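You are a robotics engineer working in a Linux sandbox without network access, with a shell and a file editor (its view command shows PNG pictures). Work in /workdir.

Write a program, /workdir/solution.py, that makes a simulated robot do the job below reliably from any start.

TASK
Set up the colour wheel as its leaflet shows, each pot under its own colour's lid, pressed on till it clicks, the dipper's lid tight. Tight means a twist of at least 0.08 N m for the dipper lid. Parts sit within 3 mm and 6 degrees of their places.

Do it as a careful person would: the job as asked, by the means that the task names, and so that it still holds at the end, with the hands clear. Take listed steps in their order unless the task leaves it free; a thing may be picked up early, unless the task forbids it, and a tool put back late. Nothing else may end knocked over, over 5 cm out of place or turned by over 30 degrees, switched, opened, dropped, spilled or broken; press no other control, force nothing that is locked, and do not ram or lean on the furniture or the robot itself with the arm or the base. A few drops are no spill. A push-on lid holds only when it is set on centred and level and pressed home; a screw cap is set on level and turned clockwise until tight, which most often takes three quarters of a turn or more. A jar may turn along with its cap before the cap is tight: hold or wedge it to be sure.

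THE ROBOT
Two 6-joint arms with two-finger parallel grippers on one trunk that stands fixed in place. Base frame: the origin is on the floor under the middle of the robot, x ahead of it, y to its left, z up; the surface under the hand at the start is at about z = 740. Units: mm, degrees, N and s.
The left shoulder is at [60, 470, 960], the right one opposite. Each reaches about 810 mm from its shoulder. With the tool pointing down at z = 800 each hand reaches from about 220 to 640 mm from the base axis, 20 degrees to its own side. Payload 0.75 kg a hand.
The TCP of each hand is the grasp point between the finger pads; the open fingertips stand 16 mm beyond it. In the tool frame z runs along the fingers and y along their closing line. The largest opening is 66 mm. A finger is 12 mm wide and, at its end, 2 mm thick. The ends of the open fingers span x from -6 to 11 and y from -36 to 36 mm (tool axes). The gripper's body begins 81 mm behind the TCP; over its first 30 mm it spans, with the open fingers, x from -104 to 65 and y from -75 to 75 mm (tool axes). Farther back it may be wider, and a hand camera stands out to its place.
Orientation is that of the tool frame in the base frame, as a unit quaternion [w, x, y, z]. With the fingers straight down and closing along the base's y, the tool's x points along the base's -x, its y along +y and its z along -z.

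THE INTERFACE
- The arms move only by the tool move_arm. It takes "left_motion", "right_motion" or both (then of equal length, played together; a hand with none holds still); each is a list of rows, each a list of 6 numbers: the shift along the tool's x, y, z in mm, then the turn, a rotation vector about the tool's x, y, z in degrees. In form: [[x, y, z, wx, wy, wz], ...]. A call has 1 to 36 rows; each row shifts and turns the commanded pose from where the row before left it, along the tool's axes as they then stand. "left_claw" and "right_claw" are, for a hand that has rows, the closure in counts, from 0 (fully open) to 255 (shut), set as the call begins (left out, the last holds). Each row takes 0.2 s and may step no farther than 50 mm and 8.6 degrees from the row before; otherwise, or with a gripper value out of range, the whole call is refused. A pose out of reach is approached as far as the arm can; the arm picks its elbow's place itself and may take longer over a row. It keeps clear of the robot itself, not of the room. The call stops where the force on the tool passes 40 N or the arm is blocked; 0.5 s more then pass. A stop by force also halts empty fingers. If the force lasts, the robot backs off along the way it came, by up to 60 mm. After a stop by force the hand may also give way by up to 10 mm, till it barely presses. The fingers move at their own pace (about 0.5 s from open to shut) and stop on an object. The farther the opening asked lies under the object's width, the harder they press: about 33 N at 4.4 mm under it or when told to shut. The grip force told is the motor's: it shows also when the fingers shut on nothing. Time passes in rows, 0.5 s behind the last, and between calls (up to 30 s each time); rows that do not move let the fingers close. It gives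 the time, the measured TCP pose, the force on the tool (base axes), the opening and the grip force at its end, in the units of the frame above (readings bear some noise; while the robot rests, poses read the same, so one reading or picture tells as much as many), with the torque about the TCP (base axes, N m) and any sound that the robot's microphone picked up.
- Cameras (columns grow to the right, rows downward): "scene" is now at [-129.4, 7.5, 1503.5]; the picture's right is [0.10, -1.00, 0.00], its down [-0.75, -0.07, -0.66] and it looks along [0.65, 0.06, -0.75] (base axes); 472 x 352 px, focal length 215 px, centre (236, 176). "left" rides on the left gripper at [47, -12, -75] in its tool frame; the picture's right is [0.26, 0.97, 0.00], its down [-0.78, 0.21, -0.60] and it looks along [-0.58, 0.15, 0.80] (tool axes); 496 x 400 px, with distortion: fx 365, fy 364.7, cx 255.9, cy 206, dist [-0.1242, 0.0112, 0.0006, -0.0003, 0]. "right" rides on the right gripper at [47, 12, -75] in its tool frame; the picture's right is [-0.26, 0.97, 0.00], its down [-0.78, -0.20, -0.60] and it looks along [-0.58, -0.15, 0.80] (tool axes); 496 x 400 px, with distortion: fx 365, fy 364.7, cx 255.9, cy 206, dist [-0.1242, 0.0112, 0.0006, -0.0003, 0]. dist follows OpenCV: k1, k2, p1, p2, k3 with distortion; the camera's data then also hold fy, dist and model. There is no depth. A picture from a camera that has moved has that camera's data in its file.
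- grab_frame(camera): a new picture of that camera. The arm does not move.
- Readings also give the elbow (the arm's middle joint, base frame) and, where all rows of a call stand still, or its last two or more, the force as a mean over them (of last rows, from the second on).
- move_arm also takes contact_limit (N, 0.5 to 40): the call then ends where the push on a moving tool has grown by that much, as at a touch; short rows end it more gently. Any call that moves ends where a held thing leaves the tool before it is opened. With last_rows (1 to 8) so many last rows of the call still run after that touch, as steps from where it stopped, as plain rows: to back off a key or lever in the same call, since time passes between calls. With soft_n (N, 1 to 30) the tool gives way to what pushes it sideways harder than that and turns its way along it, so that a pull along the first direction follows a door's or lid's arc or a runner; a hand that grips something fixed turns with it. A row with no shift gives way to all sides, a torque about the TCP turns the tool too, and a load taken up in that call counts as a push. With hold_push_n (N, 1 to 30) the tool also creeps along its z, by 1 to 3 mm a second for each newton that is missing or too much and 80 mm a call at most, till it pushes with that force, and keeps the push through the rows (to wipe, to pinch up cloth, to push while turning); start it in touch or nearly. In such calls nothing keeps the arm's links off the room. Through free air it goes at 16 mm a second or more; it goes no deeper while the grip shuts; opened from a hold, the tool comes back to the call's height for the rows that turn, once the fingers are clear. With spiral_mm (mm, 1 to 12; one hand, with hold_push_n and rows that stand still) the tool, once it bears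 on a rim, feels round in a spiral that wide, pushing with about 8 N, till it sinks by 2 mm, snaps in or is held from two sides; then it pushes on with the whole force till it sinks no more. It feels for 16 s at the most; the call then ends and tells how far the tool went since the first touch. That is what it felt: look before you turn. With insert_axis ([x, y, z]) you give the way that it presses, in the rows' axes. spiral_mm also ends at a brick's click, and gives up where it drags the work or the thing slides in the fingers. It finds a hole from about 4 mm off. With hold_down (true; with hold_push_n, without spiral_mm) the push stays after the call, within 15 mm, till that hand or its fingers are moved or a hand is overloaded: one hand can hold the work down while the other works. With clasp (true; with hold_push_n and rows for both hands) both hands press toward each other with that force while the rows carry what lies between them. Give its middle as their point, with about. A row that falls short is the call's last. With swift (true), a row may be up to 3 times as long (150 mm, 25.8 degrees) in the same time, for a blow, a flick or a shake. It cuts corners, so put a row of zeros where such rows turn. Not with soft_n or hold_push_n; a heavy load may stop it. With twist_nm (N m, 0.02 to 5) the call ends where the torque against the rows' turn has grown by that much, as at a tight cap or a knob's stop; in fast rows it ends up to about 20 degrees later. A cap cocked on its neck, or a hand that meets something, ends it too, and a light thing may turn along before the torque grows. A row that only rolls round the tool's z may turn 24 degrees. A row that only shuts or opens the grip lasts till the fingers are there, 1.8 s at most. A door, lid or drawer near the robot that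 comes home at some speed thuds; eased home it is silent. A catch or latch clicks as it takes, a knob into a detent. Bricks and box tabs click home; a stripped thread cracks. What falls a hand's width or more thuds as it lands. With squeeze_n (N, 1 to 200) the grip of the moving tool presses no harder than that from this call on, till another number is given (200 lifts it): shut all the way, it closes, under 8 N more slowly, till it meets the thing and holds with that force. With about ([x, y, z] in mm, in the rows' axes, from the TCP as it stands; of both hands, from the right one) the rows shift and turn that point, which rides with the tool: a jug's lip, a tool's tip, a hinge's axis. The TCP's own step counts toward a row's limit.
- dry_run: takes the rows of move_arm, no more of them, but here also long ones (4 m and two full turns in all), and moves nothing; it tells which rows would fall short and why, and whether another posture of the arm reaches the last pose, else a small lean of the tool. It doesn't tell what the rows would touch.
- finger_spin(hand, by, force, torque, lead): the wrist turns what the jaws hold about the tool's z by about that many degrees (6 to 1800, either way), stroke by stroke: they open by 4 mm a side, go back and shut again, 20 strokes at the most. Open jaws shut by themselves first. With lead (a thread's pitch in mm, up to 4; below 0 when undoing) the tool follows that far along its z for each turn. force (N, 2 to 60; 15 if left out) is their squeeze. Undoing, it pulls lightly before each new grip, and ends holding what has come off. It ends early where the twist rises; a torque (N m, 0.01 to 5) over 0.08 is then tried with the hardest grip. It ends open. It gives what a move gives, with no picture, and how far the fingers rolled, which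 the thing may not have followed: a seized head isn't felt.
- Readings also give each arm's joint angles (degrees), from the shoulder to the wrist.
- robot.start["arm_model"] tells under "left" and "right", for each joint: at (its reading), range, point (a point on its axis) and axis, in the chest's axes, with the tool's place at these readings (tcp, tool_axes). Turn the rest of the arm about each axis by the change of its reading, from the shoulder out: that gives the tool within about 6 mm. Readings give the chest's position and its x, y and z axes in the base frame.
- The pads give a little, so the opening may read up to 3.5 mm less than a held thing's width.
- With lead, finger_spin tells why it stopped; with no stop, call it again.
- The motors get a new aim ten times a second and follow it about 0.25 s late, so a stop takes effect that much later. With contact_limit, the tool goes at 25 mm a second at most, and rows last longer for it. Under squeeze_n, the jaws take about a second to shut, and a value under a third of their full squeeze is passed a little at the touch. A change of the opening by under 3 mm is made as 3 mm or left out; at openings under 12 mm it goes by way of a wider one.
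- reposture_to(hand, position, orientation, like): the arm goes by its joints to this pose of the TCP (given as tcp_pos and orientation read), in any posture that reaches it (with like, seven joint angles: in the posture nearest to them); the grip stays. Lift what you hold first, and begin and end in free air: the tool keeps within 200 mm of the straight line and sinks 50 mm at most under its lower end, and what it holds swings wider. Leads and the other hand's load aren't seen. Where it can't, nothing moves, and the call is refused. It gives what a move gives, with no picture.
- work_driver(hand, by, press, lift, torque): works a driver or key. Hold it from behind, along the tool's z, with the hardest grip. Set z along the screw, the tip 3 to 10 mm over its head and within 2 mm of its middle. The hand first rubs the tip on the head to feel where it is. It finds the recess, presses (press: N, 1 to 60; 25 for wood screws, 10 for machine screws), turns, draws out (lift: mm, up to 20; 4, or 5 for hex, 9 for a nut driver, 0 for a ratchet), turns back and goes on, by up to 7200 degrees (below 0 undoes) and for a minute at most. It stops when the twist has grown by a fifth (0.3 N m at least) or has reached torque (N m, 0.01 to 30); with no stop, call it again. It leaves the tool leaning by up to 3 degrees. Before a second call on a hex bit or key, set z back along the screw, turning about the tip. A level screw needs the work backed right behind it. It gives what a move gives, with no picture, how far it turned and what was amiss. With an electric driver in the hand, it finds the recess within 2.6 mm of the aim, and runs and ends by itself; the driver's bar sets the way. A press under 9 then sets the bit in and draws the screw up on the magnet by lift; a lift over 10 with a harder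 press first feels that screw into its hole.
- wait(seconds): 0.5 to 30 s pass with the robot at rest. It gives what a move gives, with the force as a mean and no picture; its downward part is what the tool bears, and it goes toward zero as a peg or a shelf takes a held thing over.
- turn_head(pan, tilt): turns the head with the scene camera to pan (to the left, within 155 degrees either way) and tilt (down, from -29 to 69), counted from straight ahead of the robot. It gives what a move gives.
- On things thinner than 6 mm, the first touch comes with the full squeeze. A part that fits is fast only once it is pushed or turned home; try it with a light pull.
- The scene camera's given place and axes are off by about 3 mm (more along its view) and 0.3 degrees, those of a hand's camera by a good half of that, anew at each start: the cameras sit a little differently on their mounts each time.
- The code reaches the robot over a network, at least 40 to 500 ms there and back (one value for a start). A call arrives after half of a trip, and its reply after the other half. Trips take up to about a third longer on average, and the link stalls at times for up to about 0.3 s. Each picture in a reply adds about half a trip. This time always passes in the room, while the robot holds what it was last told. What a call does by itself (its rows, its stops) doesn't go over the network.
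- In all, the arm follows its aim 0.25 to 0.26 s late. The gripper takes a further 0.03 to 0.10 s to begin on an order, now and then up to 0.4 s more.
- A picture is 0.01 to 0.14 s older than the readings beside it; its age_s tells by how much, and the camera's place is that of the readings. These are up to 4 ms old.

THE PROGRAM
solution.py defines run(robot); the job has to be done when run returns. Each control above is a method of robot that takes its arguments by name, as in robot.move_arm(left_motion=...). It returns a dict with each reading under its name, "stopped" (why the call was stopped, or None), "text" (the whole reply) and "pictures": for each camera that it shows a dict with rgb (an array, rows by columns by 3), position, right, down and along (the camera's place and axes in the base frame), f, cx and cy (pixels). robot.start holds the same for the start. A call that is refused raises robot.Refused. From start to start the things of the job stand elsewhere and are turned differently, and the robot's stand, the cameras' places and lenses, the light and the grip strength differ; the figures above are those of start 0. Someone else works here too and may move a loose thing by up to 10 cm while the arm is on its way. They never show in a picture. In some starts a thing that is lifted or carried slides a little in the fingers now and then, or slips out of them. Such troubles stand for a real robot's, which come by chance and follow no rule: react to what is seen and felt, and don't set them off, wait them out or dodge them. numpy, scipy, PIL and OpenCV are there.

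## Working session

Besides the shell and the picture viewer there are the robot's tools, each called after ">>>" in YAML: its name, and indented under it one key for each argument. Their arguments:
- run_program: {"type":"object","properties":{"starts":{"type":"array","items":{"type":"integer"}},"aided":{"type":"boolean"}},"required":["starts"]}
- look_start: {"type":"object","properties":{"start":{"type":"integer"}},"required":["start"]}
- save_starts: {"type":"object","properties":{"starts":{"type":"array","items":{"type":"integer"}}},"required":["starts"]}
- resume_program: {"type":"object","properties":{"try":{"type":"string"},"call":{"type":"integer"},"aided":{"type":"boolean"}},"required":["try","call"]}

Start 0 reads:
t: 0.0
left_tcp_pos: [319.6, 152.2, 1038.7]
left_orientation: [-0.006, 0.002, 1.0, 0.009]
left_force: [0.4, -0.4, 0.0]
left_moment: [-0.03, 0.0, -0.02]
left_gripper_width: 66.1
left_gripper_force: 0.0
left_joint angles: [50.8, 10.7, 0.0, 80.3, 0.0, 90.2, 50.6]
left_elbow: [131.9, 381.2, 1243.9]
right_tcp_pos: [342.5, -81.2, 1008.4]
right_orientation: [-0.006, -0.003, 1.0, -0.01]
right_force: [0.4, 0.0, 0.4]
right_moment: [-0.02, 0.03, 0.0]
right_gripper_width: 66.1
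right_gripper_force: 0.2
right_joint angles: [54.0, 26.0, 0.0, 63.1, -0.1, 92.2, 53.6]
right_elbow: [169.0, -320.0, 1203.0]
chest position: [0.1, -0.0, 960.0]
chest axes: [[1.0, 0.0, 0.0], [0.0, 1.0, 0.0], [0.0, 0.0, 1.0]]
head pan, tilt: [5.5, 49.0]
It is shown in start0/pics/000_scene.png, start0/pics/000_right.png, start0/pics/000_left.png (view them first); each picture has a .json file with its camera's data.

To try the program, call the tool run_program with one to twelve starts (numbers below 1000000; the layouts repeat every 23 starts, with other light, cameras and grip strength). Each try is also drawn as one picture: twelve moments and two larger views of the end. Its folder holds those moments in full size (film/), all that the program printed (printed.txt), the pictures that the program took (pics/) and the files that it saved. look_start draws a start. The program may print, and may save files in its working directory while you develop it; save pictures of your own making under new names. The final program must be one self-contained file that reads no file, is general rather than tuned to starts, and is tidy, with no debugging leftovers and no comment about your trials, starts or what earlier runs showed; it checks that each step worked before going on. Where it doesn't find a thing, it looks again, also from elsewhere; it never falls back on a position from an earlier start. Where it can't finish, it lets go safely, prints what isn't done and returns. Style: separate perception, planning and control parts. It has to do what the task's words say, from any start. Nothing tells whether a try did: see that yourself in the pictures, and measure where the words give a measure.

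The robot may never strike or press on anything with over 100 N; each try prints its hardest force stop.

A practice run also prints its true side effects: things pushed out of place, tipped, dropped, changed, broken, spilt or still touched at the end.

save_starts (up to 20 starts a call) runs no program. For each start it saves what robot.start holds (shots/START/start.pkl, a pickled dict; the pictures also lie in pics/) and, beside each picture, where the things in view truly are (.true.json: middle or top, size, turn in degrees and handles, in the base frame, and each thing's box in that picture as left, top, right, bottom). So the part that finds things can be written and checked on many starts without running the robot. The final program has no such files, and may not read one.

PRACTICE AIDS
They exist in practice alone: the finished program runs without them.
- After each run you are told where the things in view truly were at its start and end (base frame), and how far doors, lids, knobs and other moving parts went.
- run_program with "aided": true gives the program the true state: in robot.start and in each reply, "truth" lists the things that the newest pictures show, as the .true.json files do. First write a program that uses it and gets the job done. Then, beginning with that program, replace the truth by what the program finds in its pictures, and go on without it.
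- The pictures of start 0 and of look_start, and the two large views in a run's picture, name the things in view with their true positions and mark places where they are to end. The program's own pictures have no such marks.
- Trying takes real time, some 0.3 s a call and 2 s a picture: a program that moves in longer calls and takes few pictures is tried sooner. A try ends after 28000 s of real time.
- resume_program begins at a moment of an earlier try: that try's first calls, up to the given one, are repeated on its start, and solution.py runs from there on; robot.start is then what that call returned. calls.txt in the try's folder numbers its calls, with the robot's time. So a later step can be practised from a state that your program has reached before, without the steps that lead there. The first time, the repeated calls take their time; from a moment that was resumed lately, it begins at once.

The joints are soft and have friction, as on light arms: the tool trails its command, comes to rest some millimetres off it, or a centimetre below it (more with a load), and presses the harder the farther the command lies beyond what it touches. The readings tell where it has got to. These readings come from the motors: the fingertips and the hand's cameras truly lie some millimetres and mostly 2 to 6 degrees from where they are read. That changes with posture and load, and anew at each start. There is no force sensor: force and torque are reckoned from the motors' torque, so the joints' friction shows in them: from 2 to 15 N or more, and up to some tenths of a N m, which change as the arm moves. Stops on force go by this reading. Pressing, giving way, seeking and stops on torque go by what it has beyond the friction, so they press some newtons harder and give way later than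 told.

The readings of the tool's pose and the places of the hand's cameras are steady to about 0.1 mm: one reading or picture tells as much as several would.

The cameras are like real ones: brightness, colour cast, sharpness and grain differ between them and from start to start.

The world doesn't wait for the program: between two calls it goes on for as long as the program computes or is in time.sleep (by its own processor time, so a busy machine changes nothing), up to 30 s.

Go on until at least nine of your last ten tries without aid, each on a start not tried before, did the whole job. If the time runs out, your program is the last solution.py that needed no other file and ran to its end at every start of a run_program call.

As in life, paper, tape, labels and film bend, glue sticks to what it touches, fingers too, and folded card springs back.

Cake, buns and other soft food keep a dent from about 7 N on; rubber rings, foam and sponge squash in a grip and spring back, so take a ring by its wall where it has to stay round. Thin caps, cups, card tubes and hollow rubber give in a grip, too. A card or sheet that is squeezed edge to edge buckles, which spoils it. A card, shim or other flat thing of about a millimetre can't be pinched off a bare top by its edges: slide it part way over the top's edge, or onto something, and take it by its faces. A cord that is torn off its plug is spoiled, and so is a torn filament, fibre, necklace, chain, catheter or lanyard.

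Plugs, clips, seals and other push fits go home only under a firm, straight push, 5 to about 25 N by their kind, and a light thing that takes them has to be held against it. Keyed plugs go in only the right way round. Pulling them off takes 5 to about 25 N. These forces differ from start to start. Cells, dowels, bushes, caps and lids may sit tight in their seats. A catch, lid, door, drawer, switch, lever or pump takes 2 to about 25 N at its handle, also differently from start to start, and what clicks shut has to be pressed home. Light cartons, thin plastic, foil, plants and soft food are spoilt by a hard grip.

```bash
cd /workdir; ls -laR . | head -50; cat start0/pics/*.json; nproc; free -g; python3 -c "import cv2, scipy, numpy; print(cv2.__version__, scipy.__version__, numpy.__version__)"; pip list 2>/dev/null
```

```text
.:
total 16
drwxr-xr-x  4 agent agent 4096 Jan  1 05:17 .
drwxr-xr-x 22 root  root  4096 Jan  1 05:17 ..
drwxr-xr-x  2 agent agent 4096 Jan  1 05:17 pics
drwxr-xr-x  3 agent agent 4096 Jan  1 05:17 start0

./pics:
total 8
drwxr-xr-x 2 agent agent 4096 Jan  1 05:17 .
drwxr-xr-x 4 agent agent 4096 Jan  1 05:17 ..

./start0:
total 12
drwxr-xr-x 3 agent agent 4096 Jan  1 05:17 .
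drwxr-xr-x 4 agent agent 4096 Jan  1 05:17 ..
drwxr-xr-x 2 agent agent 4096 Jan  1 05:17 pics

./start0/pics:
total 824
drwxr-xr-x 2 agent agent   4096 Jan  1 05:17 .
drwxr-xr-x 3 agent agent   4096 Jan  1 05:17 ..
-rw-r--r-- 1 agent agent    274 Jan  1  1970 000_left.json
-rw-r--r-- 1 agent agent 258475 Jan  1  1970 000_left.png
-rw-r--r-- 1 agent agent    277 Jan  1  1970 000_right.json
-rw-r--r-- 1 agent agent 282361 Jan  1  1970 000_right.png
-rw-r--r-- 1 agent agent    195 Jan  1  1970 000_scene.json
-rw-r--r-- 1 agent agent 277228 Jan  1  1970 000_scene.png
{"position": [272.9, 138.6, 1113.8], "right": [-0.2538, 0.967, 0.0189], "down": [0.7839, 0.1943, 0.5898], "along": [0.5667, 0.1645, -0.8074], "f": 365.0, "cx": 255.9, "cy": 206.0, "fy": 364.7, "dist": [-0.1242, 0.0112, 0.0006, -0.0003, 0], "model": "radial", "age_s": 0.027}{"position": [295.5, -67.1, 1084.8], "right": [0.2496, 0.9681, -0.0229], "down": [0.7849, -0.1884, 0.5904], "along": [0.5673, -0.1653, -0.8068], "f": 365.0, "cx": 255.9, "cy": 206.0, "fy": 364.7, "dist": [-0.1242, 0.0112, 0.0006, -0.0003, 0], "model": "radial", "age_s": 0.039}{"position": [-129.4, 7.5, 1503.5], "right": [0.0962, -0.9954, 0.0], "down": [-0.7508, -0.0726, -0.6566], "along": [0.6535, 0.0632, -0.7543], "f": 215.4, "cx": 236.0, "cy": 176.0, "age_s": 0.044}2
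               total        used        free      shared  buff/cache   available
Mem:               3           0           3           0           0           3
Swap:              0           0           0
4.12.0 1.16.1 2.3.5
```

View /workdir/start0/pics/000_scene.png

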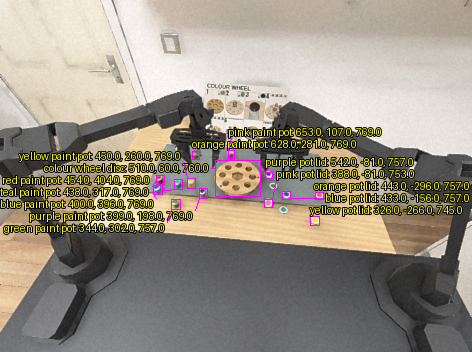

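View /workdir/start0/pics/000_right.png

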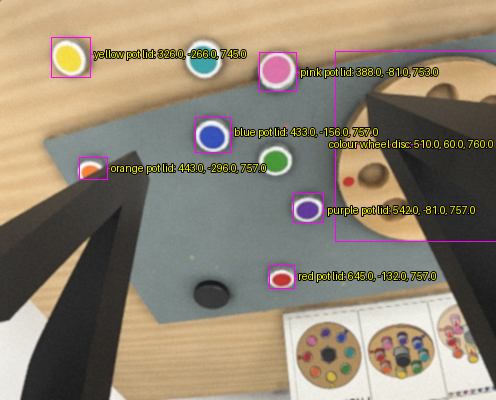

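View /workdir/start0/pics/000_left.png

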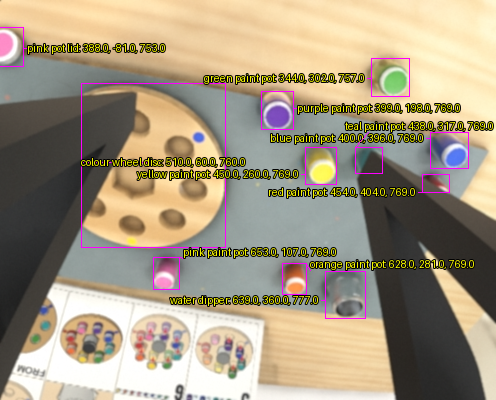

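>>> save_starts:
  starts: [0,1,2,3,4,5,6,7,8,9,10,11,12,13,14,15,16,17,18,19]

```text
shots/0: start.pkl, pics/000_scene.true.json, pics/000_right.true.json, pics/000_left.true.json
shots/1: start.pkl, pics/000_scene.true.json, pics/000_right.true.json, pics/000_left.true.json
shots/2: start.pkl, pics/000_scene.true.json, pics/000_right.true.json, pics/000_left.true.json
shots/3: start.pkl, pics/000_scene.true.json, pics/000_right.true.json, pics/000_left.true.json
shots/4: start.pkl, pics/000_scene.true.json, pics/000_right.true.json, pics/000_left.true.json
shots/5: start.pkl, pics/000_scene.true.json, pics/000_right.true.json, pics/000_left.true.json
shots/6: start.pkl, pics/000_scene.true.json, pics/000_right.true.json, pics/000_left.true.json
shots/7: start.pkl, pics/000_scene.true.json, pics/000_right.true.json, pics/000_left.true.json
shots/8: start.pkl, pics/000_scene.true.json, pics/000_right.true.json, pics/000_left.true.json
shots/9: start.pkl, pics/000_scene.true.json, pics/000_right.true.json, pics/000_left.true.json
shots/10: start.pkl, pics/000_scene.true.json, pics/000_right.true.json, pics/000_left.true.json
shots/11: start.pkl, pics/000_scene.true.json, pics/000_right.true.json, pics/000_left.true.json
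shots/12: start.pkl, pics/000_scene.true.json, pics/000_right.true.json, pics/000_left.true.json
shots/13: start.pkl, pics/000_scene.true.json, pics/000_right.true.json, pics/000_left.true.json
shots/14: start.pkl, pics/000_scene.true.json, pics/000_right.true.json, pics/000_left.true.json
shots/15: start.pkl, pics/000_scene.true.json, pics/000_right.true.json, pics/000_left.true.json
shots/16: start.pkl, pics/000_scene.true.json, pics/000_right.true.json, pics/000_left.true.json
shots/17: start.pkl, pics/000_scene.true.json, pics/000_right.true.json, pics/000_left.true.json
shots/18: start.pkl, pics/000_scene.true.json, pics/000_right.true.json, pics/000_left.true.json
shots/19: start.pkl, pics/000_scene.true.json, pics/000_right.true.json, pics/000_left.true.json
```

>>> save_starts:
  starts: [20,21,22]

```text
shots/20: start.pkl, pics/000_scene.true.json, pics/000_right.true.json, pics/000_left.true.json
shots/21: start.pkl, pics/000_scene.true.json, pics/000_right.true.json, pics/000_left.true.json
shots/22: start.pkl, pics/000_scene.true.json, pics/000_right.true.json, pics/000_left.true.json
```

```bash
cd /workdir; ls -R shots/0; python3 -c "
import json
for c in ['scene','left','right']:
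    d=json.load(open(f'shots/0/pics/000_{c}.true.json'))
    print(c, type(d))
    if isinstance(d,dict):
        for k,v in d.items():
            if isinstance(v,list):
                for e in v: print('  ',e)
            else: print(k,v)
    else:
        for e in d: print('  ',e)
import pickle
s=pickle.load(open('shots/0/start.pkl','rb'))
for k,v in s.items():
    if k!='pictures': print(k, ':', v)
    else:
        for c,p in v.items(): print(c, {a:(b if a!='rgb' else b.shape) for a,b in p.items()})
"
```

```text
shots/0:
pics
start.pkl

shots/0/pics:
000_left.json
000_left.png
000_left.true.json
000_right.json
000_right.png
000_right.true.json
000_scene.json
000_scene.png
000_scene.true.json
scene <class 'dict'>
time_s 0.0
   {'name': 'colour wheel disc', 'centre': [510.0, 60.0, 760.0], 'size': [202.0, 202.0, 17.0], 'yaw': -90.0, 'tilt': 0, 'foot_top_z': [752.0, 769.0], 'box': [215, 160, 260, 196]}
   {'name': 'yellow paint pot', 'centre': [450.0, 260.0, 769.0], 'size': [30.0, 30.0, 34.0], 'yaw': -123.0, 'tilt': 0, 'foot_top_z': [752.0, 786.0], 'box': [187, 178, 195, 188]}
   {'name': 'orange paint pot', 'centre': [628.0, 281.0, 769.0], 'size': [30.0, 30.0, 34.0], 'yaw': -147.0, 'tilt': 0, 'foot_top_z': [752.0, 786.0], 'box': [192, 151, 199, 159]}
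   {'name': 'red paint pot', 'centre': [454.0, 404.0, 769.0], 'size': [30.0, 30.0, 34.0], 'yaw': -104.0, 'tilt': 0, 'foot_top_z': [752.0, 786.0], 'box': [156, 175, 164, 184]}
   {'name': 'pink paint pot', 'centre': [653.0, 107.0, 769.0], 'size': [30.0, 30.0, 34.0], 'yaw': -71.0, 'tilt': 0, 'foot_top_z': [752.0, 786.0], 'box': [228, 150, 234, 158]}
   {'name': 'purple paint pot', 'centre': [399.0, 198.0, 769.0], 'size': [30.0, 30.0, 34.0], 'yaw': -167.0, 'tilt': 0, 'foot_top_z': [752.0, 786.0], 'box': [199, 188, 207, 198]}
   {'name': 'blue paint pot', 'centre': [400.0, 396.0, 769.0], 'size': [30.0, 30.0, 34.0], 'yaw': 170.0, 'tilt': 0, 'foot_top_z': [752.0, 786.0], 'box': [153, 185, 162, 194]}
   {'name': 'teal paint pot', 'centre': [438.0, 317.0, 769.0], 'size': [30.0, 30.0, 34.0], 'yaw': 11.0, 'tilt': 0, 'foot_top_z': [752.0, 786.0], 'box': [174, 179, 182, 189]}
   {'name': 'green paint pot', 'centre': [344.0, 302.0, 757.0], 'size': [30.0, 30.0, 34.0], 'yaw': 43.0, 'tilt': 0, 'foot_top_z': [740.0, 774.0], 'box': [171, 199, 180, 209]}
   {'name': 'water dipper', 'centre': [639.0, 360.0, 777.0], 'size': [46.0, 53.0, 49.0], 'yaw': 64.0, 'tilt': 0, 'foot_top_z': [752.0, 801.0]}
   {'name': 'yellow pot lid', 'centre': [326.0, -266.0, 745.0], 'size': [33.0, 33.0, 10.0], 'yaw': -18.0, 'tilt': 0, 'foot_top_z': [740.0, 750.0], 'box': [310, 216, 319, 225]}
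   {'name': 'orange pot lid', 'centre': [443.0, -296.0, 757.0], 'size': [33.0, 33.0, 10.0], 'yaw': 68.0, 'tilt': 0, 'foot_top_z': [752.0, 762.0], 'box': [315, 192, 323, 199]}
   {'name': 'red pot lid', 'centre': [645.0, -132.0, 757.0], 'size': [33.0, 33.0, 10.0], 'yaw': -36.0, 'tilt': 0, 'foot_top_z': [752.0, 762.0]}
   {'name': 'pink pot lid', 'centre': [388.0, -81.0, 753.0], 'size': [33.0, 33.0, 10.0], 'yaw': 71.0, 'tilt': 35, 'foot_top_z': [737.0, 770.0], 'box': [264, 199, 272, 207]}
   {'name': 'purple pot lid', 'centre': [542.0, -81.0, 757.0], 'size': [33.0, 33.0, 10.0], 'yaw': 103.0, 'tilt': 0, 'foot_top_z': [752.0, 762.0], 'box': [265, 172, 272, 178]}
   {'name': 'blue pot lid', 'centre': [433.0, -156.0, 757.0], 'size': [33.0, 33.0, 10.0], 'yaw': -90.0, 'tilt': 0, 'foot_top_z': [752.0, 762.0], 'box': [282, 191, 290, 199]}
left <class 'dict'>
time_s 0.0
   {'name': 'colour wheel disc', 'centre': [510.0, 60.0, 760.0], 'size': [202.0, 202.0, 17.0], 'yaw': -90.0, 'tilt': 0, 'foot_top_z': [752.0, 769.0], 'box': [81, 83, 225, 247]}
   {'name': 'yellow paint pot', 'centre': [450.0, 260.0, 769.0], 'size': [30.0, 30.0, 34.0], 'yaw': -123.0, 'tilt': 0, 'foot_top_z': [752.0, 786.0], 'box': [305, 147, 336, 184]}
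   {'name': 'orange paint pot', 'centre': [628.0, 281.0, 769.0], 'size': [30.0, 30.0, 34.0], 'yaw': -147.0, 'tilt': 0, 'foot_top_z': [752.0, 786.0], 'box': [282, 263, 306, 294]}
   {'name': 'red paint pot', 'centre': [454.0, 404.0, 769.0], 'size': [30.0, 30.0, 34.0], 'yaw': -104.0, 'tilt': 0, 'foot_top_z': [752.0, 786.0], 'box': [422, 174, 449, 192]}
   {'name': 'pink paint pot', 'centre': [653.0, 107.0, 769.0], 'size': [30.0, 30.0, 34.0], 'yaw': -71.0, 'tilt': 0, 'foot_top_z': [752.0, 786.0], 'box': [153, 257, 179, 289]}
   {'name': 'purple paint pot', 'centre': [399.0, 198.0, 769.0], 'size': [30.0, 30.0, 34.0], 'yaw': -167.0, 'tilt': 0, 'foot_top_z': [752.0, 786.0], 'box': [261, 91, 293, 129]}
   {'name': 'blue paint pot', 'centre': [400.0, 396.0, 769.0], 'size': [30.0, 30.0, 34.0], 'yaw': 170.0, 'tilt': 0, 'foot_top_z': [752.0, 786.0], 'box': [430, 132, 468, 168]}
   {'name': 'teal paint pot', 'centre': [438.0, 317.0, 769.0], 'size': [30.0, 30.0, 34.0], 'yaw': 11.0, 'tilt': 0, 'foot_top_z': [752.0, 786.0], 'box': [355, 147, 382, 173]}
   {'name': 'green paint pot', 'centre': [344.0, 302.0, 757.0], 'size': [30.0, 30.0, 34.0], 'yaw': 43.0, 'tilt': 0, 'foot_top_z': [740.0, 774.0], 'box': [371, 58, 409, 96]}
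   {'name': 'water dipper', 'centre': [639.0, 360.0, 777.0], 'size': [46.0, 53.0, 49.0], 'yaw': 64.0, 'tilt': 0, 'foot_top_z': [752.0, 801.0], 'box': [325, 271, 365, 318]}
   {'name': 'yellow pot lid', 'centre': [326.0, -266.0, 745.0], 'size': [33.0, 33.0, 10.0], 'yaw': -18.0, 'tilt': 0, 'foot_top_z': [740.0, 750.0]}
   {'name': 'orange pot lid', 'centre': [443.0, -296.0, 757.0], 'size': [33.0, 33.0, 10.0], 'yaw': 68.0, 'tilt': 0, 'foot_top_z': [752.0, 762.0]}
   {'name': 'red pot lid', 'centre': [645.0, -132.0, 757.0], 'size': [33.0, 33.0, 10.0], 'yaw': -36.0, 'tilt': 0, 'foot_top_z': [752.0, 762.0]}
   {'name': 'pink pot lid', 'centre': [388.0, -81.0, 753.0], 'size': [33.0, 33.0, 10.0], 'yaw': 71.0, 'tilt': 35, 'foot_top_z': [737.0, 770.0], 'box': [-10, 27, 23, 66]}
   {'name': 'purple pot lid', 'centre': [542.0, -81.0, 757.0], 'size': [33.0, 33.0, 10.0], 'yaw': 103.0, 'tilt': 0, 'foot_top_z': [752.0, 762.0]}
   {'name': 'blue pot lid', 'centre': [433.0, -156.0, 757.0], 'size': [33.0, 33.0, 10.0], 'yaw': -90.0, 'tilt': 0, 'foot_top_z': [752.0, 762.0]}
right <class 'dict'>
time_s 0.0
   {'name': 'colour wheel disc', 'centre': [510.0, 60.0, 760.0], 'size': [202.0, 202.0, 17.0], 'yaw': -90.0, 'tilt': 0, 'foot_top_z': [752.0, 769.0], 'box': [335, 51, 527, 241]}
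   {'name': 'yellow paint pot', 'centre': [450.0, 260.0, 769.0], 'size': [30.0, 30.0, 34.0], 'yaw': -123.0, 'tilt': 0, 'foot_top_z': [752.0, 786.0]}
   {'name': 'orange paint pot', 'centre': [628.0, 281.0, 769.0], 'size': [30.0, 30.0, 34.0], 'yaw': -147.0, 'tilt': 0, 'foot_top_z': [752.0, 786.0]}
   {'name': 'red paint pot', 'centre': [454.0, 404.0, 769.0], 'size': [30.0, 30.0, 34.0], 'yaw': -104.0, 'tilt': 0, 'foot_top_z': [752.0, 786.0]}
   {'name': 'pink paint pot', 'centre': [653.0, 107.0, 769.0], 'size': [30.0, 30.0, 34.0], 'yaw': -71.0, 'tilt': 0, 'foot_top_z': [752.0, 786.0]}
   {'name': 'purple paint pot', 'centre': [399.0, 198.0, 769.0], 'size': [30.0, 30.0, 34.0], 'yaw': -167.0, 'tilt': 0, 'foot_top_z': [752.0, 786.0]}
   {'name': 'blue paint pot', 'centre': [400.0, 396.0, 769.0], 'size': [30.0, 30.0, 34.0], 'yaw': 170.0, 'tilt': 0, 'foot_top_z': [752.0, 786.0]}
   {'name': 'teal paint pot', 'centre': [438.0, 317.0, 769.0], 'size': [30.0, 30.0, 34.0], 'yaw': 11.0, 'tilt': 0, 'foot_top_z': [752.0, 786.0]}
   {'name': 'green paint pot', 'centre': [344.0, 302.0, 757.0], 'size': [30.0, 30.0, 34.0], 'yaw': 43.0, 'tilt': 0, 'foot_top_z': [740.0, 774.0]}
   {'name': 'water dipper', 'centre': [639.0, 360.0, 777.0], 'size': [46.0, 53.0, 49.0], 'yaw': 64.0, 'tilt': 0, 'foot_top_z': [752.0, 801.0]}
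   {'name': 'yellow pot lid', 'centre': [326.0, -266.0, 745.0], 'size': [33.0, 33.0, 10.0], 'yaw': -18.0, 'tilt': 0, 'foot_top_z': [740.0, 750.0], 'box': [51, 37, 90, 77]}
   {'name': 'orange pot lid', 'centre': [443.0, -296.0, 757.0], 'size': [33.0, 33.0, 10.0], 'yaw': 68.0, 'tilt': 0, 'foot_top_z': [752.0, 762.0], 'box': [79, 157, 107, 179]}
   {'name': 'red pot lid', 'centre': [645.0, -132.0, 757.0], 'size': [33.0, 33.0, 10.0], 'yaw': -36.0, 'tilt': 0, 'foot_top_z': [752.0, 762.0], 'box': [269, 265, 294, 288]}
   {'name': 'pink pot lid', 'centre': [388.0, -81.0, 753.0], 'size': [33.0, 33.0, 10.0], 'yaw': 71.0, 'tilt': 35, 'foot_top_z': [737.0, 770.0], 'box': [259, 52, 296, 91]}
   {'name': 'purple pot lid', 'centre': [542.0, -81.0, 757.0], 'size': [33.0, 33.0, 10.0], 'yaw': 103.0, 'tilt': 0, 'foot_top_z': [752.0, 762.0], 'box': [293, 193, 323, 222]}
   {'name': 'blue pot lid', 'centre': [433.0, -156.0, 757.0], 'size': [33.0, 33.0, 10.0], 'yaw': -90.0, 'tilt': 0, 'foot_top_z': [752.0, 762.0], 'box': [195, 117, 230, 152]}
stopped : None
text : t: 0.0
left_tcp_pos: [319.6, 152.2, 1038.7]
left_orientation: [-0.006, 0.002, 1.0, 0.009]
left_force: [0.4, -0.4, 0.0]
left_moment: [-0.03, 0.0, -0.02]
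left_gripper_width: 66.1
left_gripper_force: 0.0
left_joint angles: [50.8, 10.7, 0.0, 80.3, 0.0, 90.2, 50.6]
left_elbow: [131.9, 381.2, 1243.9]
right_tcp_pos: [342.5, -81.2, 1008.4]
right_orientation: [-0.006, -0.003, 1.0, -0.01]
right_force: [0.4, 0.0, 0.4]
right_moment: [-0.02, 0.03, 0.0]
right_gripper_width: 66.1
right_gripper_force: 0.2
right_joint angles: [54.0, 26.0, 0.0, 63.1, -0.1, 92.2, 53.6]
right_elbow: [169.0, -320.0, 1203.0]
chest position: [0.1, -0.0, 960.0]
chest axes: [[1.0, 0.0, 0.0], [0.0, 1.0, 0.0], [0.0, 0.0, 1.0]]
head pan, tilt: [5.5, 49.0]
t : 0.0
left_tcp_pos : [319.6, 152.2, 1038.7]
left_orientation : [-0.006, 0.002, 1.0, 0.009]
left_force : [0.4, -0.4, 0.0]
left_moment : [-0.03, 0.0, -0.02]
left_gripper_width : 66.1
left_gripper_force : 0.0
left_joint angles : [50.8, 10.7, 0.0, 80.3, 0.0, 90.2, 50.6]
left_elbow : [131.9, 381.2, 1243.9]
right_tcp_pos : [342.5, -81.2, 1008.4]
right_orientation : [-0.006, -0.003, 1.0, -0.01]
right_force : [0.4, 0.0, 0.4]
right_moment : [-0.02, 0.03, 0.0]
right_gripper_width : 66.1
right_gripper_force : 0.2
right_joint angles : [54.0, 26.0, 0.0, 63.1, -0.1, 92.2, 53.6]
right_elbow : [169.0, -320.0, 1203.0]
chest position : [0.1, -0.0, 960.0]
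chest axes : [[1.0, 0.0, 0.0], [0.0, 1.0, 0.0], [0.0, 0.0, 1.0]]
head pan, tilt : [5.5, 49.0]
scene {'position': array([-129.4,    7.5, 1503.5]), 'right': array([ 0.0962, -0.9954,  0.    ]), 'down': array([-0.7508, -0.0726, -0.6566]), 'along': array([ 0.6535,  0.0632, -0.7543]), 'f': 215.4, 'cx': 236.0, 'cy': 176.0, 'age_s': 0.044, 'rgb': (352, 472, 3)}
right {'position': array([ 295.5,  -67.1, 1084.8]), 'right': array([ 0.2496,  0.9681, -0.0229]), 'down': array([ 0.7849, -0.1884,  0.5904]), 'along': array([ 0.5673, -0.1653, -0.8068]), 'f': 365.0, 'cx': 255.9, 'cy': 206.0, 'fy': 364.7, 'dist': array([-0.1242,  0.0112,  0.0006, -0.0003,  0.    ]), 'model': 'radial', 'age_s': 0.039, 'rgb': (400, 496, 3)}
left {'position': array([ 272.9,  138.6, 1113.8]), 'right': array([-0.2538,  0.967 ,  0.0189]), 'down': array([0.7839, 0.1943, 0.5898]), 'along': array([ 0.5667,  0.1645, -0.8074]), 'f': 365.0, 'cx': 255.9, 'cy': 206.0, 'fy': 364.7, 'dist': array([-0.1242,  0.0112,  0.0006, -0.0003,  0.    ]), 'model': 'radial', 'age_s': 0.027, 'rgb': (400, 496, 3)}
arm_model : {'left': {'at': [50.75, 10.74, 0.0, 80.26, -0.02, 90.21, 50.55], 'range': [[-175.0, 175.0], [-104.0, 70.0], [0.0, 0.0], [2.0, 178.0], [-175.0, 175.0], [-105.0, 126.0], [-175.0, 175.0]], 'point': [[60.0, 470.0, -48.0], [60.0, 470.0, 0.0], [60.0, 470.0, 0.0], [132.4, 381.4, 283.7], [258.9, 226.5, 280.2], [322.1, 149.1, 278.4], [320.8, 150.9, 173.7]], 'axis': [[0.0, 0.0, -1.0], [0.7744, 0.6326, 0.0], [0.0, 0.0, 0.0], [0.7744, 0.6326, 0.0], [-0.6325, 0.7743, 0.0175], [0.7744, 0.6326, 0.0004], [0.0131, -0.0167, 0.9998]], 'slides': [False, False, False, False, False, False, False], 'tcp': [319.6, 152.4, 78.7], 'tool_axes': [[-0.9999, 0.0026, 0.0124], [0.0029, 0.9999, 0.0166], [-0.0123, 0.0167, -0.9998]]}, 'right': {'at':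 [54.03, 26.03, 0.0, 63.1, -0.05, 92.24, 53.64], 'range': [[-175.0, 175.0], [-104.0, 70.0], [0.0, 0.0], [2.0, 178.0], [-175.0, 175.0], [-105.0, 126.0], [-175.0, 175.0]], 'point': [[60.0, -470.0, -48.1], [60.0, -470.0, 0.0], [60.0, -470.0, 0.0], [168.8, -320.2, 243.4], [286.2, -158.3, 246.5], [345.0, -77.4, 248.0], [343.6, -79.5, 143.3]], 'axis': [[0.0, 0.0, 1.0], [-0.8093, 0.5874, 0.0], [0.0, 0.0, 0.0], [-0.8093, 0.5874, 0.0], [0.5873, 0.8092, 0.0152], [-0.8093, 0.5874, -0.0009], [-0.0133, -0.0198, -0.9997]], 'slides': [False, False, False, False, False, False, False], 'tcp': [342.4, -81.4, 48.3], 'tool_axes': [[-0.9999, -0.0059, 0.0126], [-0.0061, 0.9998, -0.0197], [-0.0125, -0.0198, -0.9997]]}}
```

>>> look_start:
  start: 1

```text
t: 0.0
left_tcp_pos: [311.6, 169.0, 1070.3]
left_orientation: [-0.007, 0.001, 1.0, 0.008]
left_force: [0.4, 0.1, 0.4]
left_moment: [0.01, -0.05, -0.04]
left_gripper_width: 66.0
left_gripper_force: 0.0
left_joint angles: [50.1, 7.3, 0.0, 78.9, 0.0, 95.0, 49.9]
left_elbow: [122.1, 395.1, 1250.1]
right_tcp_pos: [274.2, -90.6, 1072.0]
right_orientation: [-0.005, -0.003, 1.0, -0.01]
right_force: [-0.8, -0.6, -0.3]
right_moment: [-0.01, 0.02, 0.02]
right_gripper_width: 66.0
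right_gripper_force: 0.0
right_joint angles: [60.5, 16.6, 0.0, 65.5, 0.0, 99.1, 60.2]
right_elbow: [129.9, -346.0, 1230.0]
chest position: [-0.0, -0.2, 959.9]
chest axes: [[1.0, 0.0, 0.0], [0.0, 1.0, 0.0], [0.0, 0.0, 1.0]]
head pan, tilt: [6.9, 53.4]
pictures: runs/003_start1/pics/000_scene.png, runs/003_start1/pics/000_right.png, runs/003_start1/pics/000_left.png
```

```bash
cd /workdir; mkdir -p tmp; cat > tmp/mont.py <<'E'
import sys, cv2, numpy as np
def mont(files, out, cols=3, scale=1.0, crop=None, label=True):
    ims=[]
    for f in files:
        im=cv2.imread(f) if isinstance(f,str) else f
        if crop: im=im[crop[1]:crop[3],crop[0]:crop[2]]
        im=cv2.resize(im,None,fx=scale,fy=scale,interpolation=cv2.INTER_CUBIC)
        if label and isinstance(f,str):
            cv2.putText(im,'/'.join(f.split('/')[-3::2]),(3,12),0,0.4,(0,0,255),1)
        ims.append(im)
    h=max(i.shape[0] for i in ims); w=max(i.shape[1] for i in ims)
    rows=(len(ims)+cols-1)//cols
    M=np.zeros((rows*h,cols*w,3),np.uint8)
    for k,i in enumerate(ims):
        r,c=divmod(k,cols); M[r*h:r*h+i.shape[0],c*w:c*w+i.shape[1]]=i
    cv2.imwrite(out,M)
if __name__=='__main__':
    mont(sys.argv[4:],sys.argv[1],int(sys.argv[2]),float(sys.argv[3]))
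E
python3 -c "
import sys; sys.path.insert(0,'tmp')
from mont import mont
mont(['shots/0/pics/000_scene.png'],'tmp/a.png',1,5,(120,60,360,260))
mont(['shots/0/pics/000_right.png','shots/0/pics/000_left.png'],'tmp/b.png',2,2)
"
```

```text
(no output)
```

View /workdir/tmp/a.png

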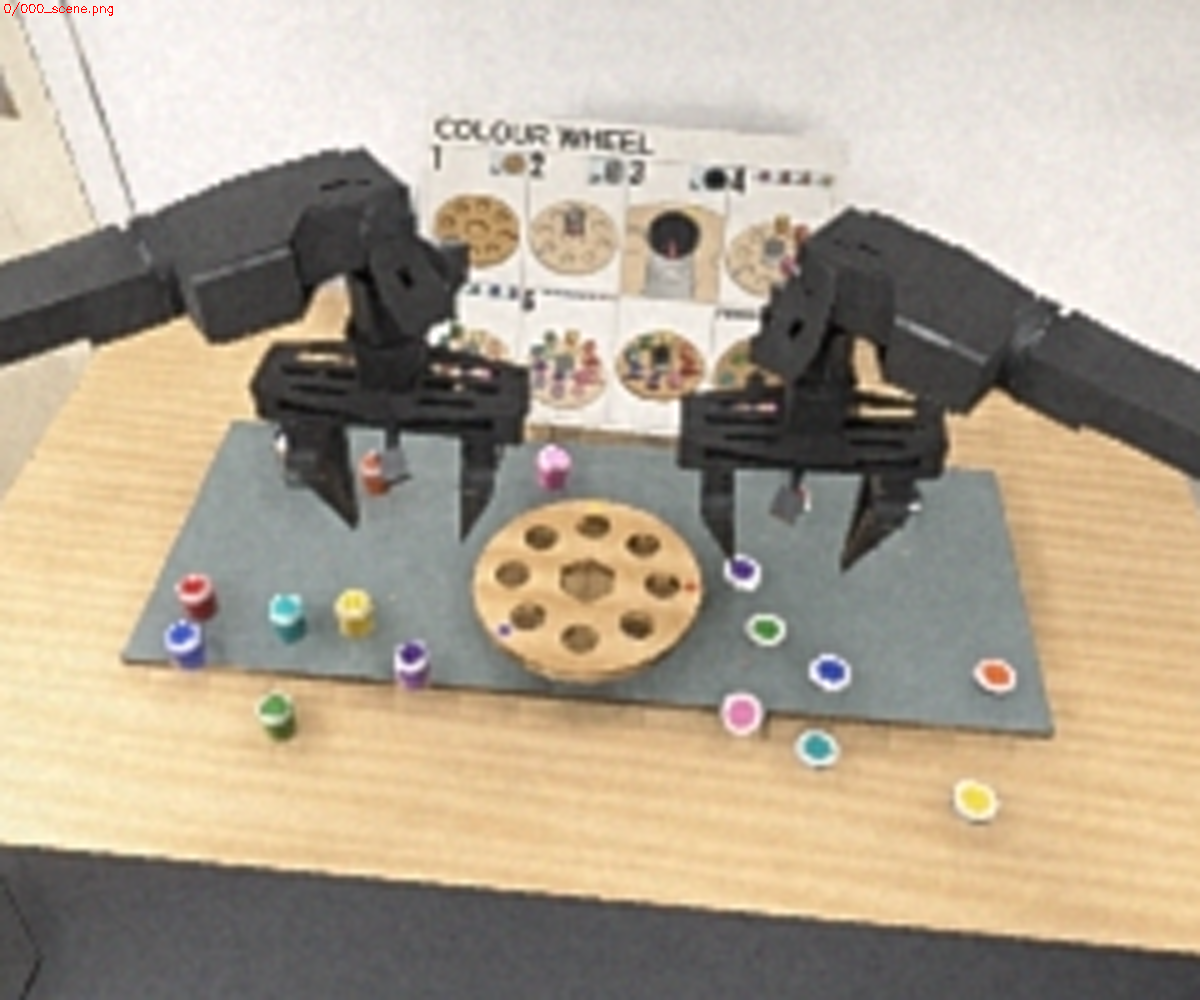

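View /workdir/tmp/b.png

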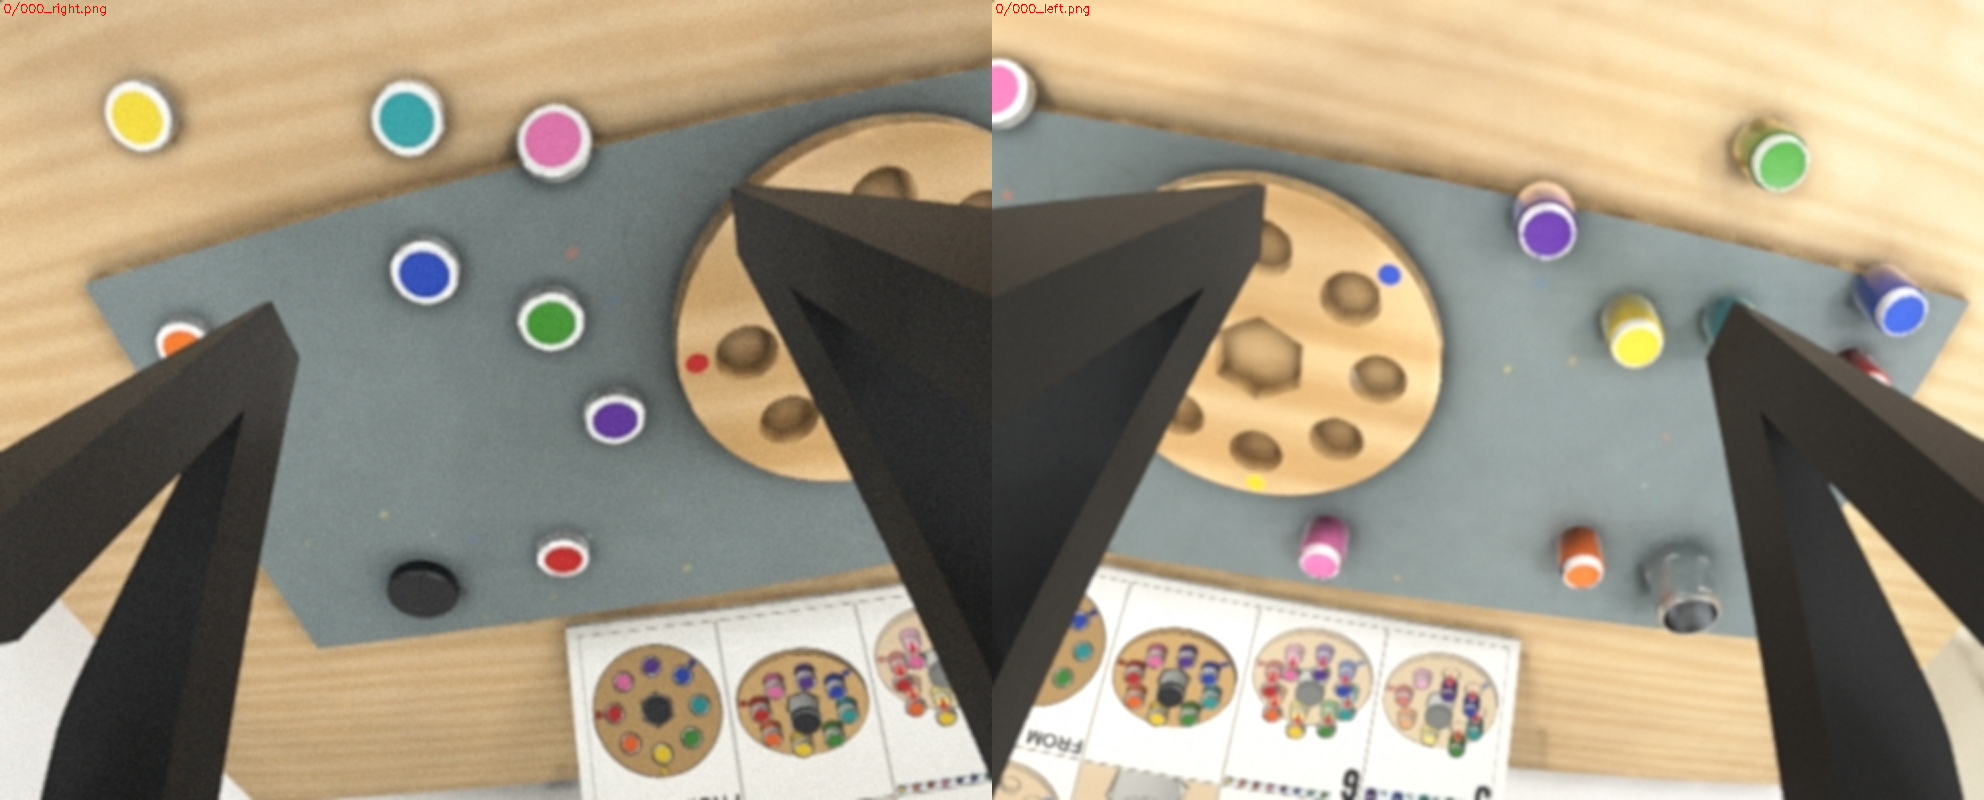

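```bash
cd /workdir; python3 -c "
import sys; sys.path.insert(0,'tmp')
from mont import mont
mont([f'shots/{i}/pics/000_scene.png' for i in range(1,13)],'tmp/a.png',3,2.2,(90,50,390,260))
mont([f'shots/{i}/pics/000_scene.png' for i in range(13,23)],'tmp/b.png',3,2.2,(90,50,390,260))
"
python3 -c "
import json
for s in range(23):
    T={}
    for c in ['scene','left','right']:
        d=json.load(open(f'shots/{s}/pics/000_{c}.true.json'))
        for k,v in d.items():
            if isinstance(v,list):
                for e in v: T[e['name']]=e
    print(s,len(T), '; '.join(f\"{n.replace(' paint','').replace('pot lid','L').replace('pot','P')} {int(e['centre'][0])},{int(e['centre'][1])},{int(e['centre'][2])}\"+(f\" T{e['tilt']}\" if e['tilt'] else '')+(f\" yaw{e['yaw']} {e['size']}\" if 'disc' in n or 'dipper' in n else '') for n,e in T.items()))
"
```

```text
0 16 colour wheel disc 510,60,760 yaw-90.0 [202.0, 202.0, 17.0]; yellow P 450,260,769; orange P 628,281,769; red P 454,404,769; pink P 653,107,769; purple P 399,198,769; blue P 400,396,769; teal P 438,317,769; green P 344,302,757; water dipper 639,360,777 yaw64.0 [46.0, 53.0, 49.0]; yellow L 326,-266,745; orange L 443,-296,757; red L 645,-132,757; pink L 388,-81,753 T35; purple L 542,-81,757; blue L 433,-156,757
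1 16 colour wheel disc 510,10,760 yaw-90.0 [202.0, 202.0, 17.0]; yellow P 380,12,757; orange P 651,188,769; red P 448,196,769; pink P 569,226,769; purple P 354,272,757; blue P 440,277,769; teal P 506,218,769; green P 444,347,769; water dipper 623,329,777 yaw30.0 [46.0, 53.0, 49.0]; yellow L 504,-269,757; orange L 374,-303,745; red L 654,-165,757; pink L 472,-154,757; purple L 560,-129,757; blue L 433,-206,757
2 16 colour wheel disc 510,60,760 yaw-90.0 [202.0, 202.0, 17.0]; yellow P 501,276,769; orange P 587,211,769; red P 446,207,769; pink P 657,160,769; purple P 348,334,757; blue P 342,278,757; teal P 378,219,757; green P 427,317,769; water dipper 533,412,777 yaw28.0 [46.0, 53.0, 49.0]; yellow L 495,-223,757; orange L 401,-283,757; red L 569,-156,757; pink L 322,-42,745; purple L 647,-109,757; blue L 364,-132,745
3 16 colour wheel disc 510,-40,760 yaw-90.0 [202.0, 202.0, 17.0]; yellow P 415,315,769; orange P 551,138,769; red P 370,237,757; pink P 629,108,769; purple P 351,164,757; blue P 484,247,769; teal P 473,114,769; green P 407,93,769; water dipper 636,190,777 yaw73.0 [46.0, 53.0, 49.0]; yellow L 399,-341,757; orange L 509,-367,757; red L 659,-186,757; pink L 433,-190,757; purple L 665,-135,757; blue L 296,-191,745
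4 16 colour wheel disc 510,-40,760 yaw-90.0 [202.0, 202.0, 17.0]; yellow P 373,274,757; orange P 593,152,769; red P 424,301,769; pink P 661,135,769; purple P 354,207,757; blue P 343,143,755 T90; teal P 485,288,769; green P 482,215,769; water dipper 651,225,777 yaw-70.0 [46.0, 53.0, 49.0]; yellow L 428,-385,757; orange L 287,-273,745; red L 630,-248,757; pink L 328,-113,745; purple L 567,-246,757; blue L 301,-172,745
5 16 colour wheel disc 510,10,760 yaw-90.0 [202.0, 202.0, 17.0]; yellow P 347,256,757; orange P 617,220,769; red P 353,315,757; pink P 664,131,769; purple P 443,271,769; blue P 419,344,769; teal P 447,159,769; green P 482,372,769; water dipper 521,306,777 yaw-79.0 [46.0, 53.0, 49.0]; yellow L 429,-306,757; orange L 497,-340,757; red L 581,-147,757; pink L 446,-183,757; purple L 647,-191,757; blue L 339,-177,745
6 16 colour wheel disc 510,-140,760 yaw-90.0 [202.0, 202.0, 17.0]; yellow P 492,171,769; orange P 655,-197,769; red P 490,28,769; pink P 666,-128,769; purple P 371,69,757; blue P 397,224,769; teal P 469,223,769; green P 361,162,757; water dipper 572,234,777 yaw92.0 [46.0, 53.0, 49.0]; yellow L 299,-397,745; orange L 431,-482,757; red L 594,-363,757; pink L 460,-282,757; purple L 655,-261,757; blue L 338,-247,745
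7 16 colour wheel disc 515,-40,760 yaw-90.0 [202.0, 202.0, 17.0]; yellow P 365,-121,757; orange P 630,178,769; red P 418,246,769; pink P 623,117,769; purple P 459,315,769; blue P 452,122,769; teal P 348,156,757; green P 367,304,757; water dipper 529,307,777 yaw-84.0 [46.0, 53.0, 49.0]; yellow L 354,-339,745; orange L 502,-402,757; red L 655,-246,757; pink L 393,-202,753 T32; purple L 601,-200,757; blue L 439,-257,757
8 16 colour wheel disc 510,-90,760 yaw-90.0 [202.0, 202.0, 17.0]; yellow P 507,279,769; orange P 565,101,769; red P 460,150,769; pink P 619,66,769; purple P 368,56,755 T90; blue P 380,131,757; teal P 368,229,757; green P 488,80,769; water dipper 610,186,777 yaw36.0 [46.0, 53.0, 49.0]; yellow L 321,-366,745; orange L 384,-440,752 T27; red L 587,-257,757; pink L 497,-299,757; purple L 643,-233,757; blue L 397,-263,757
9 16 colour wheel disc 520,-36,760 yaw-89.0 [202.0, 202.0, 17.0]; yellow P 353,124,755 T90; orange P 660,31,769; red P 491,176,769; pink P 625,149,769; purple P 343,169,757; blue P 348,238,755 T90; teal P 421,173,769; green P 365,330,755 T90; water dipper 538,299,777 yaw-2.0 [46.0, 53.0, 49.0]; orange L 315,-297,745; red L 628,-251,757; pink L 338,-113,745; purple L 562,-196,757; blue L 429,-234,757; teal L 277,-102,745
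10 16 colour wheel disc 510,-90,760 yaw-90.0 [202.0, 202.0, 17.0]; yellow P 487,179,769; orange P 565,104,769; red P 492,282,769; pink P 623,69,769; purple P 420,96,769; blue P 367,213,757; teal P 352,-202,757; green P 428,271,769; water dipper 633,136,777 yaw100.0 [46.0, 53.0, 49.0]; yellow L 423,-462,757; orange L 289,-320,745; red L 667,-201,757; pink L 351,-305,745; purple L 623,-314,757; blue L 449,-288,757
11 16 colour wheel disc 510,-40,760 yaw-90.0 [202.0, 202.0, 17.0]; yellow P 430,212,769; orange P 653,-22,769; red P 344,249,757; pink P 630,95,769; purple P 367,130,755 T90; blue P 421,274,769; teal P 367,-150,757; green P 460,342,769; water dipper 633,292,777 yaw-105.0 [46.0, 53.0, 49.0]; yellow L 342,-361,745; orange L 457,-406,757; red L 664,-212,757; pink L 433,-190,757; purple L 592,-219,757; blue L 433,-256,757
12 16 colour wheel disc 518,-140,760 yaw-91.0 [202.0, 202.0, 17.0]; yellow P 417,204,769; orange P 582,76,769; red P 344,48,757; pink P 655,-189,769; purple P 358,-216,757; blue P 501,87,769; teal P 479,3,769; green P 354,103,757; water dipper 539,238,777 yaw121.0 [46.0, 53.0, 49.0]; yellow L 459,-513,757; orange L 278,-378,745; red L 672,-290,757; pink L 407,-293,757; purple L 561,-347,757; blue L 346,-310,745
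13 16 colour wheel disc 510,-40,760 yaw-90.0 [202.0, 202.0, 17.0]; yellow P 445,110,769; orange P 654,154,769; red P 347,115,755 T90; pink P 645,91,769; purple P 377,163,757; blue P 334,379,755 T90; teal P 435,279,769; green P 453,224,769; water dipper 538,318,777 yaw-163.0 [46.0, 53.0, 49.0]; yellow L 346,-403,745; orange L 484,-418,757; red L 633,-234,757; pink L 327,-149,745; purple L 563,-253,757; blue L 349,-240,745
14 16 colour wheel disc 510,60,760 yaw-90.0 [202.0, 202.0, 17.0]; yellow P 349,236,755 T90; orange P 628,266,769; red P 509,330,769; pink P 665,184,769; purple P 359,-29,757; blue P 444,421,769; teal P 376,183,757; green P 500,386,769; water dipper 594,356,777 yaw25.0 [46.0, 53.0, 49.0]; yellow L 491,-285,757; orange L 281,-240,745; red L 641,-115,757; pink L 433,-90,757; purple L 569,-90,757; blue L 407,-146,757
15 16 colour wheel disc 510,10,760 yaw-90.0 [202.0, 202.0, 17.0]; yellow P 337,257,757; orange P 640,154,769; red P 504,270,769; pink P 632,207,769; purple P 357,-63,757; blue P 487,199,769; teal P 349,335,757; green P 376,161,757; water dipper 571,385,777 yaw-34.0 [46.0, 53.0, 49.0]; yellow L 448,-343,757; orange L 500,-364,757; red L 569,-206,757; pink L 413,-121,757; purple L 599,-149,757; blue L 433,-206,757
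16 16 colour wheel disc 510,60,760 yaw-90.0 [202.0, 202.0, 17.0]; yellow P 374,309,757; orange P 641,270,769; red P 363,256,757; pink P 663,133,769; purple P 411,414,769; blue P 505,241,769; teal P 464,388,769; green P 494,288,769; water dipper 617,377,777 yaw18.0 [46.0, 53.0, 49.0]; yellow L 354,-189,745; orange L 318,-279,745; red L 621,-98,757; pink L 487,-93,757; purple L 546,-106,757; blue L 318,-19,745
17 16 colour wheel disc 510,-40,760 yaw-90.0 [202.0, 202.0, 17.0]; yellow P 475,188,769; orange P 592,145,769; red P 471,313,769; pink P 646,127,769; purple P 373,160,757; blue P 399,290,769; teal P 471,92,769; green P 398,231,769; water dipper 609,297,777 yaw-28.0 [46.0, 53.0, 49.0]; yellow L 442,-262,757; orange L 454,-344,757; red L 667,-176,757; pink L 433,-190,757; purple L 664,-70,757; blue L 351,-186,745
18 16 colour wheel disc 510,-40,760 yaw-90.0 [202.0, 202.0, 17.0]; yellow P 344,214,757; orange P 633,131,769; red P 481,235,769; pink P 641,183,769; purple P 482,145,769; blue P 494,294,769; teal P 378,84,757; green P 426,290,769; water dipper 573,327,777 yaw58.0 [46.0, 53.0, 49.0]; yellow L 396,-336,757; orange L 502,-352,757; red L 625,-258,757; pink L 337,-130,745; purple L 650,-159,757; blue L 268,-120,745
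19 16 colour wheel disc 518,-24,760 yaw-91.0 [202.0, 202.0, 17.0]; yellow P 480,344,769; orange P 564,180,769; red P 485,144,769; pink P 635,173,769; purple P 422,118,769; blue P 508,203,769; teal P 360,223,757; green P 369,151,757; water dipper 617,288,777 yaw-25.0 [46.0, 53.0, 49.0]; yellow L 453,-341,757; orange L 461,-403,757; red L 660,-160,757; pink L 326,-196,745; purple L 652,-238,757; blue L 435,-175,757
20 16 colour wheel disc 510,-140,760 yaw-90.0 [202.0, 202.0, 17.0]; yellow P 488,9,769; orange P 662,-29,769; red P 488,88,769; pink P 645,-108,769; purple P 406,56,769; blue P 431,155,769; teal P 374,112,757; green P 352,219,755 T90; water dipper 558,200,777 yaw-179.0 [46.0, 53.0, 49.0]; yellow L 463,-415,757; orange L 334,-450,745; red L 655,-300,757; pink L 274,-206,745; purple L 573,-320,757; blue L 433,-356,757
21 16 colour wheel disc 517,40,760 yaw-90.0 [202.0, 202.0, 17.0]; yellow P 471,228,769; orange P 669,68,769; red P 409,274,769; pink P 661,185,769; purple P 359,351,755 T90; blue P 460,378,769; teal P 335,297,757; green P 443,323,769; water dipper 545,395,777 yaw-58.0 [46.0, 53.0, 49.0]; yellow L 393,-220,753 T35; orange L 479,-314,757; red L 608,-164,757; pink L 274,-48,745; purple L 666,-95,757; blue L 364,-21,745
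22 16 colour wheel disc 510,-140,760 yaw-90.0 [202.0, 202.0, 17.0]; yellow P 377,160,757; orange P 553,50,769; red P 361,63,757; pink P 655,-100,769; purple P 436,168,769; blue P 365,228,755 T90; teal P 453,19,769; green P 454,224,769; water dipper 640,101,777 yaw156.0 [46.0, 53.0, 49.0]; yellow L 351,-362,745; orange L 460,-404,757; red L 632,-290,757; pink L 386,-291,752 T30; purple L 590,-351,757; blue L 510,-326,757
```

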